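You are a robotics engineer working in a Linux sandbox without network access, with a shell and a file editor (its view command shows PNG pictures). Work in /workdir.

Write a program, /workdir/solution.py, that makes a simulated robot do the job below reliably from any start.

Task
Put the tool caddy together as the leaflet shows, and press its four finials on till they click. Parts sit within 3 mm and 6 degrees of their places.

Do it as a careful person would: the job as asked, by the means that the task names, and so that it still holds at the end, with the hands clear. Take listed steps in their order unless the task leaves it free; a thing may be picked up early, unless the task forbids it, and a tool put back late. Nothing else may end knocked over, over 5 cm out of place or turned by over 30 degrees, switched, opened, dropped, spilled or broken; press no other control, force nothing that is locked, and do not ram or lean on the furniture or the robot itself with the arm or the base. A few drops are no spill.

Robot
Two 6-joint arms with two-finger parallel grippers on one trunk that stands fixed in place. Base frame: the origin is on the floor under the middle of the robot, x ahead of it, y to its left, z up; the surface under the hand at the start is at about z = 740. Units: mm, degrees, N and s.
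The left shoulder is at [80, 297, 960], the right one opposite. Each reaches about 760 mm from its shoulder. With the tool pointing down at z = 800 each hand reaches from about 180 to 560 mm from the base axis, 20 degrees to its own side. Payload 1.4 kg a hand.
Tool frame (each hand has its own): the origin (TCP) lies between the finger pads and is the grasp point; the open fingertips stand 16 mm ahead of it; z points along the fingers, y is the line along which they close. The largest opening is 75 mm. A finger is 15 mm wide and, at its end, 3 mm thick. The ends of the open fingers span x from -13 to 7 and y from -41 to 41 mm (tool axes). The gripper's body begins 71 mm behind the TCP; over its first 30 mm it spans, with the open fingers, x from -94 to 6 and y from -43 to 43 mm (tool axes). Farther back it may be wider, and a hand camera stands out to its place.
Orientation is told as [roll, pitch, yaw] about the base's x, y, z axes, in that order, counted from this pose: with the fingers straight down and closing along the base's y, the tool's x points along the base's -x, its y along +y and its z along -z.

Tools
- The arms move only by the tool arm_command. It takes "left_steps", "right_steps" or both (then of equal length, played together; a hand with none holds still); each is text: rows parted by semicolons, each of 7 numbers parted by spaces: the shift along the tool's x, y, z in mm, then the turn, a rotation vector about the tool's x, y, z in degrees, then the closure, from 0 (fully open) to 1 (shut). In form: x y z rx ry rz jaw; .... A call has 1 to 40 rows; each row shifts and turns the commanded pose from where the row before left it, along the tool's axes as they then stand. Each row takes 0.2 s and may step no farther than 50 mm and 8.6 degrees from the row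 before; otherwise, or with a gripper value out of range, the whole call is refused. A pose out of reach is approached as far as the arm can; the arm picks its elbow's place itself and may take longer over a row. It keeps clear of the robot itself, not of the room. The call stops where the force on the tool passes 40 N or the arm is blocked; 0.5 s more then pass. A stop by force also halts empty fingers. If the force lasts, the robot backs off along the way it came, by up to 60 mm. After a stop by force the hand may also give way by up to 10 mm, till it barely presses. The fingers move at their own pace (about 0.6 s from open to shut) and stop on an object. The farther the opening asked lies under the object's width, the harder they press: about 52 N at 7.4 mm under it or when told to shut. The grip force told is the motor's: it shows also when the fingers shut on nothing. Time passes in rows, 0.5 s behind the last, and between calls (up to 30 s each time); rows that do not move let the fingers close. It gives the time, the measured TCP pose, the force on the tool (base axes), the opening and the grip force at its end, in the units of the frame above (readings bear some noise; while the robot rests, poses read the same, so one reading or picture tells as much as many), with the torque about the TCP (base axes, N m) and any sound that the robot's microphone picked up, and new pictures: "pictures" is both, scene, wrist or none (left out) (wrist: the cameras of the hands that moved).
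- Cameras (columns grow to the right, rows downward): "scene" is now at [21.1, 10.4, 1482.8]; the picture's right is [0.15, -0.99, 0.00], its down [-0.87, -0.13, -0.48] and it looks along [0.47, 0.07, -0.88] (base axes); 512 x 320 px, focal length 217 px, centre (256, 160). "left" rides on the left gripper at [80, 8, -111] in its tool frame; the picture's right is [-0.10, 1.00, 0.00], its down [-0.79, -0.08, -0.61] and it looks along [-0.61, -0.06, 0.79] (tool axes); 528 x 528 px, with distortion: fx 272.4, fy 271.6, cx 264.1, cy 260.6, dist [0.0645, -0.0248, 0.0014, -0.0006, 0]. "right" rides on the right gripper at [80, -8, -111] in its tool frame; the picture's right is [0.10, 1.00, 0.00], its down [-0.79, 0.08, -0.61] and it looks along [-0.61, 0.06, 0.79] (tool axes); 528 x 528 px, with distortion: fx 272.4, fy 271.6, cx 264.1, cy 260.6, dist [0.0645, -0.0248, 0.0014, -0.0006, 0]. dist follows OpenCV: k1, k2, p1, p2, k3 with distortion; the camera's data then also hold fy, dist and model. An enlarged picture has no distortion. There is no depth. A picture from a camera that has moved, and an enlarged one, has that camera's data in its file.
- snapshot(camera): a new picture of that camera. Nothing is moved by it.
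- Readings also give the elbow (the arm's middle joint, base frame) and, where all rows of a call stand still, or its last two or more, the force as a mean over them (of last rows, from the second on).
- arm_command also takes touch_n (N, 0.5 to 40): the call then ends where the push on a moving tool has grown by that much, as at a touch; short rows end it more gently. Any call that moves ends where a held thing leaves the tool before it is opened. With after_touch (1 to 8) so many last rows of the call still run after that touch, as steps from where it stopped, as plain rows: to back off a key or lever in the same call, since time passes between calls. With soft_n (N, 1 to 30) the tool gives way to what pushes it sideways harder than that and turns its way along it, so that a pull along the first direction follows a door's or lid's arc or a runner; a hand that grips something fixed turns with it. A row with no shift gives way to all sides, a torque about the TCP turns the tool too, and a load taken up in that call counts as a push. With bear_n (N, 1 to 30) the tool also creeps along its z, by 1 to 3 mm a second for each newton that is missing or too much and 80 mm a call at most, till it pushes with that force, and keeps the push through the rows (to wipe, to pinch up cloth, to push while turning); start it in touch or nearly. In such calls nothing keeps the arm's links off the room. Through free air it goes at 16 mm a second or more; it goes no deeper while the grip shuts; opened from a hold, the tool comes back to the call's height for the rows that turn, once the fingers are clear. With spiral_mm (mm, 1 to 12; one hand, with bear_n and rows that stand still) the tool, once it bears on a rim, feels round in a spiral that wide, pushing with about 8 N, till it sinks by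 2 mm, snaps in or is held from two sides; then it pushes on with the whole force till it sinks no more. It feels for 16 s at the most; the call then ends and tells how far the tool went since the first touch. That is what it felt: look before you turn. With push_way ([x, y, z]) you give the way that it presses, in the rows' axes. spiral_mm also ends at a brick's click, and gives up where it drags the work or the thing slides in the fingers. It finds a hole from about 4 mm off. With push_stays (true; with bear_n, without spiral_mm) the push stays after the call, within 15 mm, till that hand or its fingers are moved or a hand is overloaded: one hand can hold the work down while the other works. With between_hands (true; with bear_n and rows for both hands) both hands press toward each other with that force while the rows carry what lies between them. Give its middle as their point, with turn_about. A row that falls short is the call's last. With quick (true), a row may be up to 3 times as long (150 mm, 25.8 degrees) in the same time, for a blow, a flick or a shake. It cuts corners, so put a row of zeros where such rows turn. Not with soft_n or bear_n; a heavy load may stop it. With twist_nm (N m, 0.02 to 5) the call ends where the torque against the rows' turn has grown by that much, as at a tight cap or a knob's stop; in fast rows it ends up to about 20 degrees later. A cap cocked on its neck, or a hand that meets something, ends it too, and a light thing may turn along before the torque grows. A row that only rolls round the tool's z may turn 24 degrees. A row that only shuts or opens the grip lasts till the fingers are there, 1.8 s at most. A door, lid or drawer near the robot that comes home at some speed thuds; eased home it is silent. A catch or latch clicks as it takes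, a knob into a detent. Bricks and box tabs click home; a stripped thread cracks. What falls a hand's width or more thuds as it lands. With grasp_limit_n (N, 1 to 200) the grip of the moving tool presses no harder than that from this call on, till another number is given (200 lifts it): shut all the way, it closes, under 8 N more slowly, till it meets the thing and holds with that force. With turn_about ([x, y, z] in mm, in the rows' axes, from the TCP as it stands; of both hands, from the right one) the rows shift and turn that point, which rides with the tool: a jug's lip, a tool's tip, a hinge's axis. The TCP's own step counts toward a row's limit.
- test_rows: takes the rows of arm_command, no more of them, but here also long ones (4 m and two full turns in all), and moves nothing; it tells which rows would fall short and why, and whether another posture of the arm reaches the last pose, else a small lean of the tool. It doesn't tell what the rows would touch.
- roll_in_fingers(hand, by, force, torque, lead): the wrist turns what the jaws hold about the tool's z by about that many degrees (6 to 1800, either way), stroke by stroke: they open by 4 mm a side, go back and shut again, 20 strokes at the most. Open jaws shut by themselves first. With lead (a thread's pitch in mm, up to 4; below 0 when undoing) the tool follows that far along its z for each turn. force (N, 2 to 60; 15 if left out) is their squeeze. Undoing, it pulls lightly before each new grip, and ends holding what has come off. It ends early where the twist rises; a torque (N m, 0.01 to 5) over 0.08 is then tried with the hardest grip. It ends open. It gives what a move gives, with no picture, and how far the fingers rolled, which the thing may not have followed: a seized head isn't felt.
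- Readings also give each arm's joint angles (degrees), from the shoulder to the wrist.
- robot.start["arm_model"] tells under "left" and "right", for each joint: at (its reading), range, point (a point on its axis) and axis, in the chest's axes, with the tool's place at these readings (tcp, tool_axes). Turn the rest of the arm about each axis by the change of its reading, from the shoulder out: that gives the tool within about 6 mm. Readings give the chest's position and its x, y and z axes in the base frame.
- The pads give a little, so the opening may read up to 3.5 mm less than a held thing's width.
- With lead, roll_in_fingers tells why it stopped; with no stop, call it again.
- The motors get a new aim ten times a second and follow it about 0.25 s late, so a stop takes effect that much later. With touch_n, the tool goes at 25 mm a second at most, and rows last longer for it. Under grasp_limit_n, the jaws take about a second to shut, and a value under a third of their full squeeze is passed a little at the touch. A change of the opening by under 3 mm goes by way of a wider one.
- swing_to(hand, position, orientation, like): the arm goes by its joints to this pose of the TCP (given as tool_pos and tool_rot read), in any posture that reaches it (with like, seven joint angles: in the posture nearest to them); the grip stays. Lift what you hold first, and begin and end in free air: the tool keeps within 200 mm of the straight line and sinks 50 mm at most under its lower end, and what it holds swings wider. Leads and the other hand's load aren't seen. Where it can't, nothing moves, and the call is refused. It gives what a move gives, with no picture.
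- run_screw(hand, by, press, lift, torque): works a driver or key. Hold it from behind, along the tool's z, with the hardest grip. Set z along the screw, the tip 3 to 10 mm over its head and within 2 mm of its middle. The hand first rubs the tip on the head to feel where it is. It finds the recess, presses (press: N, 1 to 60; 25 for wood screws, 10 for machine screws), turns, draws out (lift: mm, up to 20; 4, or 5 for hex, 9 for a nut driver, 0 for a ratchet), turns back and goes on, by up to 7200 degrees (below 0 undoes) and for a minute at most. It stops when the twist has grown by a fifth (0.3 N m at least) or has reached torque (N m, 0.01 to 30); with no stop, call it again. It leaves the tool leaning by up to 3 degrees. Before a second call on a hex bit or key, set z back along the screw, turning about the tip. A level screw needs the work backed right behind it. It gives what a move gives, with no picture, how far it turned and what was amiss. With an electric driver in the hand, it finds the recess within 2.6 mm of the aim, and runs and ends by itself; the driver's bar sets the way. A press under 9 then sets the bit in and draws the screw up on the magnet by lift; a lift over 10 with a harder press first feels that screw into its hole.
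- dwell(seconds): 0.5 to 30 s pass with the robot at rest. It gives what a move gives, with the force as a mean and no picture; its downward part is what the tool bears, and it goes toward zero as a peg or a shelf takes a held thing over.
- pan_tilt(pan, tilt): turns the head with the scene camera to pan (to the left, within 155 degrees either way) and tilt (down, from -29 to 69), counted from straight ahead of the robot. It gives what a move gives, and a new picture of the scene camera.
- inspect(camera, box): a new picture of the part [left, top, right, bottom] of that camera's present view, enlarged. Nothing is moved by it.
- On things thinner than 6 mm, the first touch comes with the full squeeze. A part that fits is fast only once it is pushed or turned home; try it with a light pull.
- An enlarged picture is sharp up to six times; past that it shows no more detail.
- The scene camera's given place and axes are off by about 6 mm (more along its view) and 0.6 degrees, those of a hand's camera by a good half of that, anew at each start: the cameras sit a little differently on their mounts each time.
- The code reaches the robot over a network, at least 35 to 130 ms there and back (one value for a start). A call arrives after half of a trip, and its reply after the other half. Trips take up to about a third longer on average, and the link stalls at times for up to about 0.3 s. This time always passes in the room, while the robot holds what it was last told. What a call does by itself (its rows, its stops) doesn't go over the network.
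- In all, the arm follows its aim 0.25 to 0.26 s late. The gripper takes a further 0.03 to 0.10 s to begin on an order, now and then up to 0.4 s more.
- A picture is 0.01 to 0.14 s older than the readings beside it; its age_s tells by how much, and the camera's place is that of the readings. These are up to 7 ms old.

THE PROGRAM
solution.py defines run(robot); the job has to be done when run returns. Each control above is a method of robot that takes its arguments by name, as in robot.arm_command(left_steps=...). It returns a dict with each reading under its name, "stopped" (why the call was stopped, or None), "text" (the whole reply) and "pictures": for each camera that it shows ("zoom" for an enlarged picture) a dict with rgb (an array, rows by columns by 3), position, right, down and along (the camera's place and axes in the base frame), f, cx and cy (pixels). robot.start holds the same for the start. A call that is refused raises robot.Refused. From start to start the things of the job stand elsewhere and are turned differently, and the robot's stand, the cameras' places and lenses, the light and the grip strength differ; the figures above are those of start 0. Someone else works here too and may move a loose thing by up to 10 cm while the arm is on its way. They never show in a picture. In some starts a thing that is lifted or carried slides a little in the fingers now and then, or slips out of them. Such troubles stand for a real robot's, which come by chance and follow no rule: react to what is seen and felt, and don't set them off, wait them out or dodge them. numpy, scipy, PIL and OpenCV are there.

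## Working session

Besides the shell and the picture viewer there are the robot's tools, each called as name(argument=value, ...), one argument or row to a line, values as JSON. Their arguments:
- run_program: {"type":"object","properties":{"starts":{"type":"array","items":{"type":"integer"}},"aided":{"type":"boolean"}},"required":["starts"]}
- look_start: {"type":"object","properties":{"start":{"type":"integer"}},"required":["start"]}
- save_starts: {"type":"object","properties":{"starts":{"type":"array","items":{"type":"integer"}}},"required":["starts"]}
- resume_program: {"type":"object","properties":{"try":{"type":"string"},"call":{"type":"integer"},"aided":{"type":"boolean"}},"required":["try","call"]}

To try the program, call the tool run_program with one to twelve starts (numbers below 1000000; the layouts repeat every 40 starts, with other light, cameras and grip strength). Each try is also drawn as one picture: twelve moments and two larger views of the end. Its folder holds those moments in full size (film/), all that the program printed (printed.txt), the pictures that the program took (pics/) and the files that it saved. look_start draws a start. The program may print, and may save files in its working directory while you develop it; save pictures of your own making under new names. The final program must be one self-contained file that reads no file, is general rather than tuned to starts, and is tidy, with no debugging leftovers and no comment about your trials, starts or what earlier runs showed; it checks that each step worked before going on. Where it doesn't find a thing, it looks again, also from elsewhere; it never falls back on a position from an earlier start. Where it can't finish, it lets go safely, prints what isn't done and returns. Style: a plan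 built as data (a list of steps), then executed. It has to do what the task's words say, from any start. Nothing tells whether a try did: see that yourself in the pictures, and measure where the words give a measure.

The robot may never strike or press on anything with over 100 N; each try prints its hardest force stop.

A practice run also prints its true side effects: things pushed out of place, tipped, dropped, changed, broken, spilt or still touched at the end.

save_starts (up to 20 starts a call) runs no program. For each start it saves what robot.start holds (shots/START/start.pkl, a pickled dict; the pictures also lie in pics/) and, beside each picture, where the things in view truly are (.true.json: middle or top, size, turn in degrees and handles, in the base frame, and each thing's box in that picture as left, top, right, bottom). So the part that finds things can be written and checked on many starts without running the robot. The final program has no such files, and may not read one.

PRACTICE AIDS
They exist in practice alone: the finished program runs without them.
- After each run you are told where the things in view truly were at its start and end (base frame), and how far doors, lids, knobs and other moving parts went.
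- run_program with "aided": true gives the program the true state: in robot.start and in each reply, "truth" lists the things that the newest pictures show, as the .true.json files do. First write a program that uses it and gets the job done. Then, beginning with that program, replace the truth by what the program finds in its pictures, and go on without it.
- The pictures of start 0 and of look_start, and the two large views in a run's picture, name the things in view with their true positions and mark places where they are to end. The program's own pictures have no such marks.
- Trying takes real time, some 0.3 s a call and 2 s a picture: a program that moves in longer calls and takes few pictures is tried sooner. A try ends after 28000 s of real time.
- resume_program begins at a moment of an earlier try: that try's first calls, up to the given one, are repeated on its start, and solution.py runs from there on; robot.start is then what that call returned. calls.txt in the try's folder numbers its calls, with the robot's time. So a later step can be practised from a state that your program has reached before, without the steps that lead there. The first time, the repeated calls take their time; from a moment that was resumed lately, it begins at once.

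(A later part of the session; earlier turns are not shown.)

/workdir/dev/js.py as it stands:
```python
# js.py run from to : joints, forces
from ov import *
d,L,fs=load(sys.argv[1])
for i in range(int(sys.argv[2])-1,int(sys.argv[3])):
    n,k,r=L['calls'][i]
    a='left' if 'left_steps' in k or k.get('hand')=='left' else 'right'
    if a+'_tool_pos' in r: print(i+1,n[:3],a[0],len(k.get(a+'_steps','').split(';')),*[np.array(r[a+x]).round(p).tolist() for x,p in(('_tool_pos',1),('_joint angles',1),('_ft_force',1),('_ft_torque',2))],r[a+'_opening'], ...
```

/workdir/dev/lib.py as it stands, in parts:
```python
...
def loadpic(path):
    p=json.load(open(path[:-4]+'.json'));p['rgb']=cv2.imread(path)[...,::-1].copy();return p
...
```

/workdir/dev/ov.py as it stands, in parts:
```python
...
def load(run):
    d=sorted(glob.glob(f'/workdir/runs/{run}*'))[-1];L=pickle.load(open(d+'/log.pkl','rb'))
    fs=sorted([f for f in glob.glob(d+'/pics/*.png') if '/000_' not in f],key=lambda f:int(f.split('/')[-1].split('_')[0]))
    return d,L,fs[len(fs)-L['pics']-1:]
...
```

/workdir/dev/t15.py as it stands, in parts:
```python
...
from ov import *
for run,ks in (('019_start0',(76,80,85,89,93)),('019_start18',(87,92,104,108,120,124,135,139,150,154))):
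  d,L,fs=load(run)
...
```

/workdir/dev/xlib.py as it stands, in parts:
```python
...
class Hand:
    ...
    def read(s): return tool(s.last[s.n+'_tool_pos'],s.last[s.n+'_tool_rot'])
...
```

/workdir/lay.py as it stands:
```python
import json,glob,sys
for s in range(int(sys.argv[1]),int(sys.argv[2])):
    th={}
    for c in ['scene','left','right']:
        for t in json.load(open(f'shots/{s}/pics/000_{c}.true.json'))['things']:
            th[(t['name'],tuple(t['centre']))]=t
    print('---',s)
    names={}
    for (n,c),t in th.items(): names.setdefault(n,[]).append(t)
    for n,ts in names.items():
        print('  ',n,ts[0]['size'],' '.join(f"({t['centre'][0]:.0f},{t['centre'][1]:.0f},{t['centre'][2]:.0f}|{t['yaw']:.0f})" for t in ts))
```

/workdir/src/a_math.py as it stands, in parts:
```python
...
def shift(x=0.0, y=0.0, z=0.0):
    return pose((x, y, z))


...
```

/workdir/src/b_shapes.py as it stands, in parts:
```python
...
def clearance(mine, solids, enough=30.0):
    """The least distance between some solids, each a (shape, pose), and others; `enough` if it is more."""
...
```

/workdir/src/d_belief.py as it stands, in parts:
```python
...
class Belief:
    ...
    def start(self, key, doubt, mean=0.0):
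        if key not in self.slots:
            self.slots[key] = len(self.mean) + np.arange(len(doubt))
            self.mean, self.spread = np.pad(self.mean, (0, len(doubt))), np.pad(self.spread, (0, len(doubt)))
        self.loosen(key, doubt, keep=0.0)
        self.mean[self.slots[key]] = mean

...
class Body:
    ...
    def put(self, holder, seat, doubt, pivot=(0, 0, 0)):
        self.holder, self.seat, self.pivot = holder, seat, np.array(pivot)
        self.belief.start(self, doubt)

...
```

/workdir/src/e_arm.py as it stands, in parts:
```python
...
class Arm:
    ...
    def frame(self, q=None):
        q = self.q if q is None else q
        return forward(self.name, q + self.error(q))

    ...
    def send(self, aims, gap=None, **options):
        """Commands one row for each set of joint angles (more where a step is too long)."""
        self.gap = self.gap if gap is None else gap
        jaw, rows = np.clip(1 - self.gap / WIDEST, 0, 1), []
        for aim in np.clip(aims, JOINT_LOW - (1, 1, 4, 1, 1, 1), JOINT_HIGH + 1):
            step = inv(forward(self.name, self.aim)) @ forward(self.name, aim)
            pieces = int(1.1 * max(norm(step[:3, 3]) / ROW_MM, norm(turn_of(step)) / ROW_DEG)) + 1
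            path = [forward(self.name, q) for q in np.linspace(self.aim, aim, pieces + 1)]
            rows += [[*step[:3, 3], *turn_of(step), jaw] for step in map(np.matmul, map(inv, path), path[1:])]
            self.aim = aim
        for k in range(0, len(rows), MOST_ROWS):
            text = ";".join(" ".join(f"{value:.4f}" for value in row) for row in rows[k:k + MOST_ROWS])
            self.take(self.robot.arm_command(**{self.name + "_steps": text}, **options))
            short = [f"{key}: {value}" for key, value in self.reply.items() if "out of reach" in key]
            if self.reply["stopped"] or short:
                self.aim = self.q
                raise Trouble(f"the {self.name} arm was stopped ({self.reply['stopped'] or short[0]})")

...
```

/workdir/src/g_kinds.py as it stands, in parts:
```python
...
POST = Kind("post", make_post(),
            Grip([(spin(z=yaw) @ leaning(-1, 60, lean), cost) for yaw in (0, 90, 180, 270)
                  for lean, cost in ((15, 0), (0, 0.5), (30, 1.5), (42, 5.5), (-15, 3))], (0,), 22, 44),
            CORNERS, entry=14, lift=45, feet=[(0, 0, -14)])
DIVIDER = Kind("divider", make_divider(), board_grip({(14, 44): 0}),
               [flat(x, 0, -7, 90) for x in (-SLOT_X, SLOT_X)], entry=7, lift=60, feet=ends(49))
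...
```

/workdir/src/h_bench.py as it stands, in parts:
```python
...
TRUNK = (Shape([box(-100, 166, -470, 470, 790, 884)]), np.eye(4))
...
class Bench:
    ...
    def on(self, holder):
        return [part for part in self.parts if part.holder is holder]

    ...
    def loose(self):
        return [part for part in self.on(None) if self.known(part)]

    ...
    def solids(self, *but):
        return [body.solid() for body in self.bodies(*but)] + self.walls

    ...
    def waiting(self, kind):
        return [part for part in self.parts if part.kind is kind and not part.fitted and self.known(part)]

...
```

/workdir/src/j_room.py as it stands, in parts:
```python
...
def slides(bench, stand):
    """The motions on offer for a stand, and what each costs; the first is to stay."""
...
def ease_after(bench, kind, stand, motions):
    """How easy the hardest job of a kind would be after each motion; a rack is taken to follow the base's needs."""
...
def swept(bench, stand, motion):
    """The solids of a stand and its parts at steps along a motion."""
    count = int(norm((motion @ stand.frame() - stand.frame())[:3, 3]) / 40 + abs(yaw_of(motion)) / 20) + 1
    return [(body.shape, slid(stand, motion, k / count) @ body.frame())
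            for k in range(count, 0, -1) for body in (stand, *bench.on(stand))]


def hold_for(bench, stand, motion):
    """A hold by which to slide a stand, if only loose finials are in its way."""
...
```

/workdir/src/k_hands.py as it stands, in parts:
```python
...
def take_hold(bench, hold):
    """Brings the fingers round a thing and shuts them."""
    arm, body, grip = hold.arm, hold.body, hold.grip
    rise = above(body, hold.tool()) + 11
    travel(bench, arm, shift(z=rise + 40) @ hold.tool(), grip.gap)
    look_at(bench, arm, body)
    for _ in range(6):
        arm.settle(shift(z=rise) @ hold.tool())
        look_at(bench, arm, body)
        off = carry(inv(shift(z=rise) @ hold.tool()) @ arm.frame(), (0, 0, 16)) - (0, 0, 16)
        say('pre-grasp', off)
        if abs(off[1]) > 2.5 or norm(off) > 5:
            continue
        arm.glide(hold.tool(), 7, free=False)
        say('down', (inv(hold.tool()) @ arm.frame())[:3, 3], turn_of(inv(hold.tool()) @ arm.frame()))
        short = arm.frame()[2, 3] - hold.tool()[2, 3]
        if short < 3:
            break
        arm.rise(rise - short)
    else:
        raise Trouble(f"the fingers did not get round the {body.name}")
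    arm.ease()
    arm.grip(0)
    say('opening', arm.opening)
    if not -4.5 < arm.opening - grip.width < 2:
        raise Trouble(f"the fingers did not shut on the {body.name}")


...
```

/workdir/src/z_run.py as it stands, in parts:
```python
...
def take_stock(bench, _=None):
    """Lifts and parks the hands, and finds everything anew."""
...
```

```bash
cd /workdir/dev && python js.py 019_start3 58 71; python js.py 019_start18 359 361;python js.py 019_start18 383 384;  python - <<'E'
from ov import *
import collections
for run in ('019_start0','019_start18','019_start3','019_start19'):
    d,L,fs=load(run)
    print(run,[(i+1,r['heard']) for i,(n,k,r) in enumerate(L['calls']) if 'heard' in r])
    fz=[]
    for l in L['lines']:
        if 'settled' in l or 'pre-grasp' in l:
            i=int(l[1:l.index(']')])-1
            while L['calls'][i][0]!='arm_command': i-=1
            n,k,r=L['calls'][i];a='left' if 'left_steps' in k else 'right';fz.append(r[a+'_ft_force'][2])
    print(np.percentile(fz,[5,25,50,75,90,95,100]))
E
python ov.py 019_start3 0.7 $(grep -E '^\[(66|70)\] obs' ../runs/019_start3/log.txt | grep rack | sed -E 's/.*obs([0-9]+).*/\1/')
```

```text
59 arm r 12 [540.2, -383.2, 863.9] [-10.0, 47.5, 0.0, 63.3, 53.7, 92.1, 10.2] [2.6, -1.2, 2.0] [0.06, 0.09, 0.08] 43.9 
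61 arm r 11 [539.7, -384.1, 864.3] [-10.1, 47.5, 0.0, 63.3, 53.8, 92.2, 10.1] [4.3, -0.7, 1.5] [0.05, 0.02, 0.06] 43.9 
63 arm r 11 [542.3, -383.9, 827.3] [-10.1, 49.1, 0.0, 69.0, 45.7, 92.0, 9.4] [1.9, -0.5, 2.2] [0.04, 0.08, -0.08] 43.9 
64 arm r 6 [540.2, -383.4, 861.8] [-10.0, 47.3, 0.0, 64.1, 52.8, 91.9, 9.0] [0.0, 0.0, -3.3] [-0.06, -0.04, -0.09] 43.9 
65 arm r 11 [538.5, -383.0, 866.6] [-10.0, 47.2, 0.0, 63.4, 54.2, 92.0, 9.6] [-0.3, -0.2, 1.1] [0.05, 0.06, 0.08] 43.9 
67 arm r 11 [542.9, -386.2, 829.8] [-10.3, 48.8, 0.0, 69.1, 45.4, 91.9, 9.8] [1.5, 0.3, 2.0] [0.01, 0.07, 0.07] 43.9 
68 arm r 6 [540.7, -386.7, 861.8] [-10.5, 47.3, 0.0, 64.2, 52.5, 91.9, 9.8] [0.4, 1.3, -2.6] [0.01, -0.06, 0.06] 43.9 
69 arm r 11 [540.7, -383.6, 869.0] [-10.1, 47.1, 0.0, 63.0, 54.1, 92.0, 9.7] [3.4, -1.6, 2.2] [0.05, 0.07, 0.04] 43.9 
71 arm r 11 [542.5, -383.5, 830.3] [-10.0, 48.7, 0.0, 69.0, 45.8, 91.8, 9.3] [-1.2, 0.1, 1.9] [-0.02, 0.06, -0.05] 43.9 
359 arm l 10 [453.4, 46.2, 863.8] [32.9, 38.7, 0.0, 78.8, 45.8, 100.1, 41.8] [0.9, 0.7, 2.8] [0.02, 0.14, -0.08] 22.9 
360 arm l 12 [452.0, 45.3, 846.7] [33.2, 39.6, 0.0, 81.3, 42.5, 100.7, 42.2] [0.0, 0.1, 8.2] [0.14, 0.15, -0.08] 22.9 snap
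361 arm l 3 [452.6, 46.2, 848.4] [33.1, 39.5, 0.0, 81.2, 42.7, 100.7, 42.1] [0.2, -0.9, 0.6] [0.05, 0.03, 0.03] 22.9 
383 arm r 12 [399.9, -39.3, 848.2] [36.8, 40.1, 0.0, 79.6, 51.9, 94.5, 24.7] [-0.6, 0.5, 8.0] [-0.04, 0.09, -0.07] 23.1 snap
384 arm r 3 [399.6, -38.9, 849.1] [36.8, 40.0, 0.0, 79.5, 52.0, 94.4, 24.7] [-1.9, -1.2, 1.1] [0.0, -0.01, -0.02] 23.1 
019_start0 []
[ 1.38  2.    2.6   3.2   6.88  8.3  10.1 ]
019_start18 [(360, 'snap'), (383, 'snap'), (450, 'snap')]
[1.12 1.85 2.2  2.62 3.1  3.2  6.  ]
019_start3 []
[0.7  1.5  1.65 2.18 2.59 3.01 3.4 ]
019_start19 []
[1.88 2.2  2.5  2.7  2.9  2.96 3.2 ]
```

View /workdir/pics/m.png

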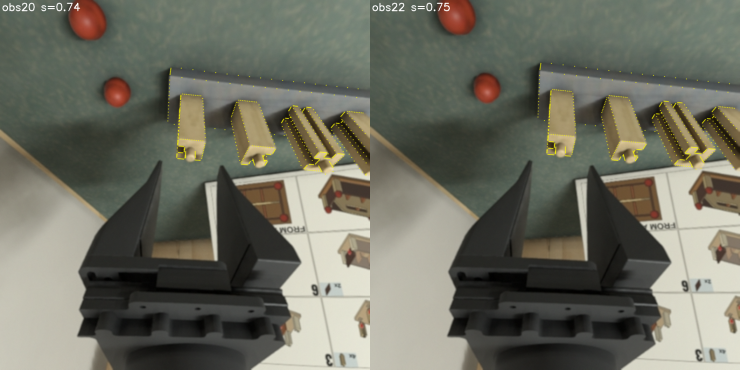

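View /workdir/runs/019_start18/film.png

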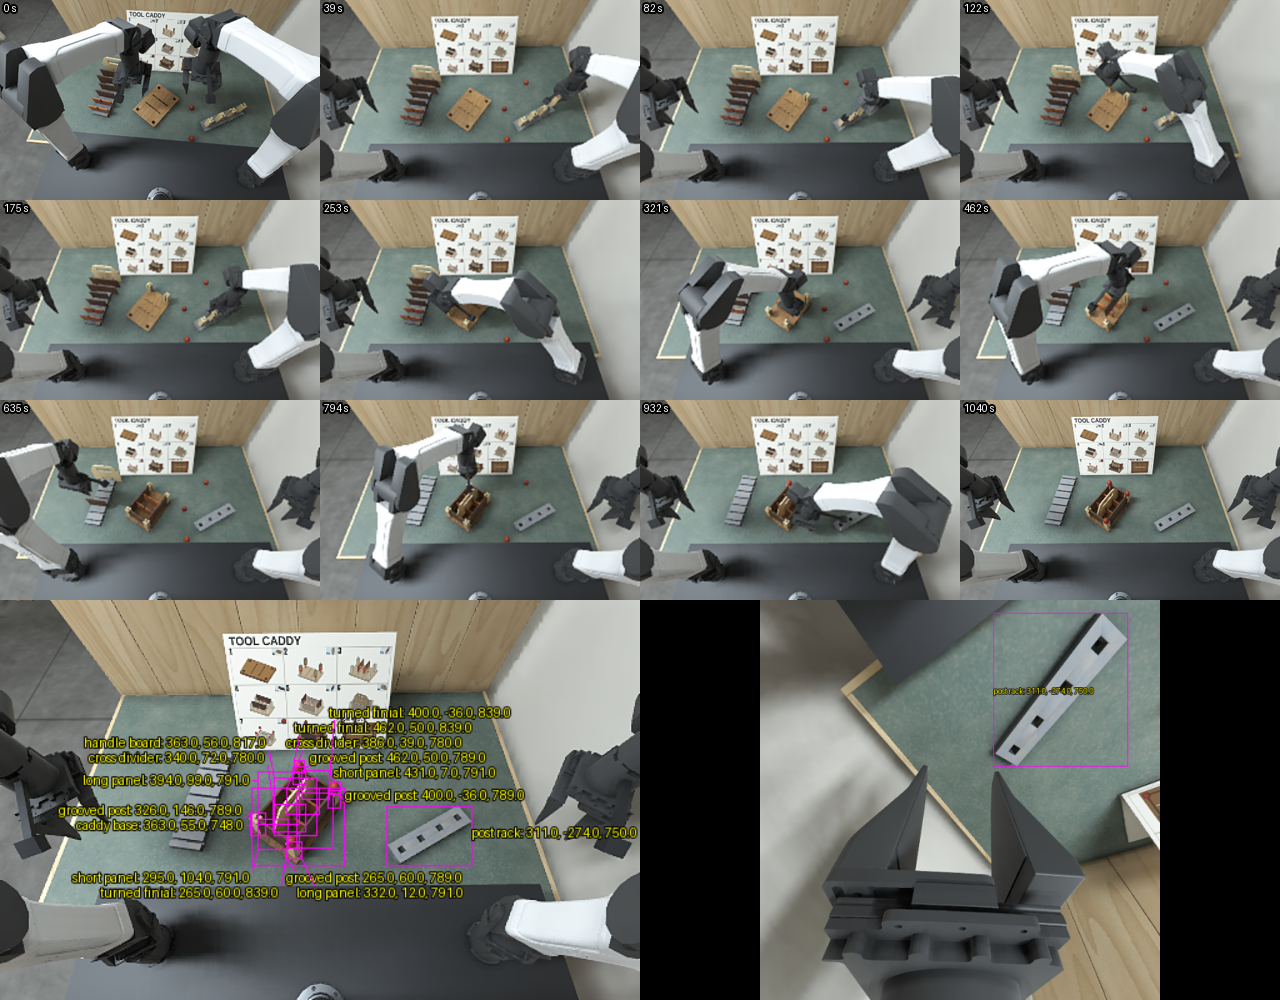

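```bash
cd /workdir/dev && cat > replay.py <<'E'
# a bench rebuilt from the first survey of a logged run
from ov import *
import lib,builtins
exec(open('/workdir/src/z_run.py').read(),lib.__dict__)
def say(*a): print(*[np.round(x,1) if isinstance(x,(float,np.ndarray)) else x for x in a])
builtins.say=say
class Replay:
    Refused=KeyError
    def __init__(s,run):
        s.d,s.L,s.fs=load(run);s.start=pickle.load(open(f"/workdir/shots/{run.split('start')[1]}/start.pkl",'rb'));s.k=0;s.p=0
    def __getattr__(s,name):
        def call(**k):
            if name=='arm_command' and s.L['calls'][s.k][0]!=name: return s.last
            while s.L['calls'][s.k][0]!=name: s.k+=1
            r=dict(s.L['calls'][s.k][2]);s.k+=1
            if name in('pan_tilt','inspect','snapshot'):
                r['pictures']={{'pan_tilt':'scene','inspect':'zoom'}.get(name,k.get('camera')):loadpic(s.fs[s.p])};s.p+=1
            else: s.last=r
            return r
        return call
def bench_of(run):
    b=Bench(Replay(run));lib.take_stock(b);return b
E
cat > t16.py <<'E'
from replay import *
b=bench_of('019_start19')
print([ (w.corners.min(0).round(),w.corners.max(0).round()) for w,_ in b.walls]); print(b.table.round(2))
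b.base.seat=shift(60)@b.base.seat
for p,s in zip(b.waiting(POST),POST.seats): p.put(b.base,s,[0]*6);p.fitted=True
st=b.panel_rack;ms,cs=slides(b,st);e=ease_after(b,DIVIDER,st,ms)
for m,x in zip(ms,e):
    d=(m@st.frame()-st.frame())[:2,3]
    if x<0: continue
    mine=[st,*b.on(st)];fixed=b.solids(*mine,*b.loose());h=hold_for(b,st,m)
    print(d.round(),round(x,1),round(clearance(swept(b,st,m),fixed),1),round(clearance(swept(b,st,m),[TRUNK]),1),h and (h.arm.name,h.body.name,round(h.score,1)))
E
python t16.py
```

```text
base [273.3  78.5 756. ] -64.1
panel rack [290.9 333.6 760. ] -77.0
post rack [ 393.9 -208.1  760. ] -77.4
finial [ 330.8 -382.9  740. ] 0.0
finial [ 487.7 -169.5  740. ] 0.0
finial [ 283.7 -132.   740. ] 0.0
finial [ 235.2 -228.9  740. ] 0.0
[(array([ 480., -105.,  740.]), array([ 808.,  455., 1020.]))]
[[  -1.     -0.06  179.87]
 [   1.     -0.   -801.23]
 [   0.95   -0.32 -906.78]
 [   0.71   -0.71 -899.79]
 [  -0.      1.   -647.5 ]
 [   1.     -0.   -802.5 ]
 [   0.98    0.2  -911.45]
 [  -0.71   -0.71 -189.15]
 [  -0.95   -0.32   48.22]
 [  -0.     -1.   -485.  ]
 [   0.01   -1.   -488.34]
 [  -0.95    0.32  -53.76]
 [  -0.71    0.71 -328.8 ]
 [  -0.45    0.89 -485.23]
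 [  -0.37    0.93 -519.48]
 [  -0.38    0.92 -515.1 ]]
[58. 13.] 2.9 0.5 15.0 None
[73. 17.] 9.8 -10.8 22.5 None
[88. 20.] 10.0 -24.8 15.0 None
[102.  24.] 10.0 -39.1 20.0 None
[117.  27.] 10.0 -53.4 15.0 None
[132.  30.] 10.0 -55.9 18.7 None
[146.  34.] 10.0 -57.7 22.5 None
[161.  37.] 10.0 -59.6 18.0 None
[175.  40.] 10.0 -61.4 21.0 None
[190.  44.] 10.0 -63.2 24.0 None
[205.  47.] 10.0 -65.0 20.0 None
[219.  50.] 10.0 -66.8 22.5 None
[234.  54.] 10.0 -68.6 19.2 None
[248.  57.] 10.0 -70.4 21.4 None
[263.  61.] 10.0 -72.2 23.5 None
```

View /workdir/runs/019_start19/film.png

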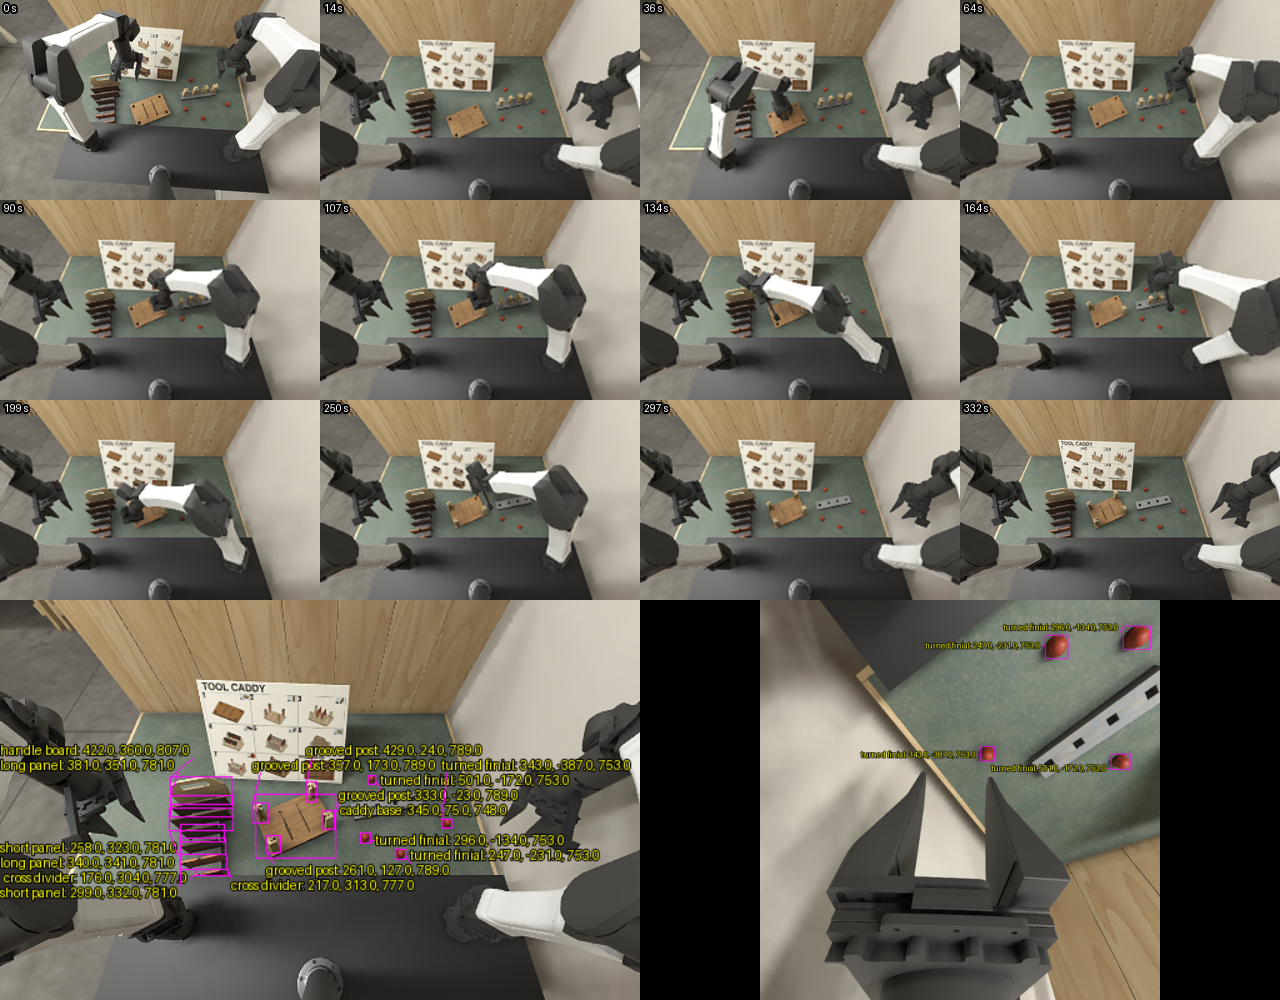

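```bash
cd /workdir && python lay.py 0 20 | grep -E 'finial|---' | sed -E 's/turned finial \[[^]]*\]//; s/,753\|-?[0-9]+//g' | paste - - ; python lay.py 0 20 | grep -E 'divider|---' | sed -E 's/cross divider \[[^]]*\]//; s/,777//g' | paste - - - - - - - -
```

```text
--- 0	    (561,34) (245,214) (251,-160) (249,-79)
--- 1	    (422,-11) (576,-121) (357,-78) (622,-287)
--- 2	    (403,-122) (663,-145) (537,-322)
--- 3	    (456,-185) (518,-460) (389,-134) (459,-454)
--- 4	    (548,-312) (274,-453) (324,-334) (298,-63)
--- 5	    (384,23) (481,27) (456,-319) (311,-7)
--- 6	    (333,-171) (509,-9) (230,200) (376,-250)
--- 7	    (447,-165) (348,-101) (299,-203) (301,-359)
--- 8	    (323,-155) (377,-52) (645,-59) (417,-122)
--- 9	    (444,197) (231,177) (542,9) (285,-211)
--- 10	    (281,-284) (624,-125) (237,29) (430,-431)
--- 11	    (528,-96) (521,-267) (648,-297) (350,-59)
--- 12	    (333,-257) (389,130) (292,-412) (397,-227)
--- 13	    (589,-309) (325,-36) (301,-270) (418,-203)
--- 14	    (322,190) (268,-371) (340,-272) (577,-158)
--- 15	    (596,-136) (556,-53) (591,-382) (432,-198)
--- 16	    (593,-2) (325,6) (385,-420) (381,-357)
--- 17	    (332,-65) (244,-151) (519,-122) (248,-264)
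--- 18	    (203,-126) (360,-127) (520,-263)
--- 19	    (501,-172) (247,-231) (296,-134) (343,-387)
--- 0	    (285,377|-101) (326,369|-101)	--- 1	    (361,388|-95) (403,384|-95)	--- 2	    (343,411|-104) (384,401|-104)	--- 3	    (489,234|-84) (531,238|-84)
--- 4	    (352,294|-84) (394,298|-84)	--- 5	    (274,423|-96) (315,418|-96)	--- 6	    (252,369|-81) (293,376|-81)	--- 7	    (362,305|-99) (404,299|-99)
--- 8	    (361,382|-101) (402,374|-101)	--- 9	    (339,307|-89) (381,308|-89)	--- 10	    (254,382|-114) (292,365|-114)	--- 11	    (371,401|-113) (410,385|-113)
--- 12	    (260,276|-72) (300,289|-72)	--- 13	    (325,317|-100) (367,310|-100)	--- 14	    (413,342|-110) (452,328|-110)	--- 15	    (355,308|-84) (397,312|-84)
--- 16	    (351,392|-119) (388,371|-119)	--- 17	    (282,351|-85) (324,355|-85)	--- 18	    (297,327|-99) (339,321|-99)	--- 19	    (176,304|-77) (217,313|-77)
```

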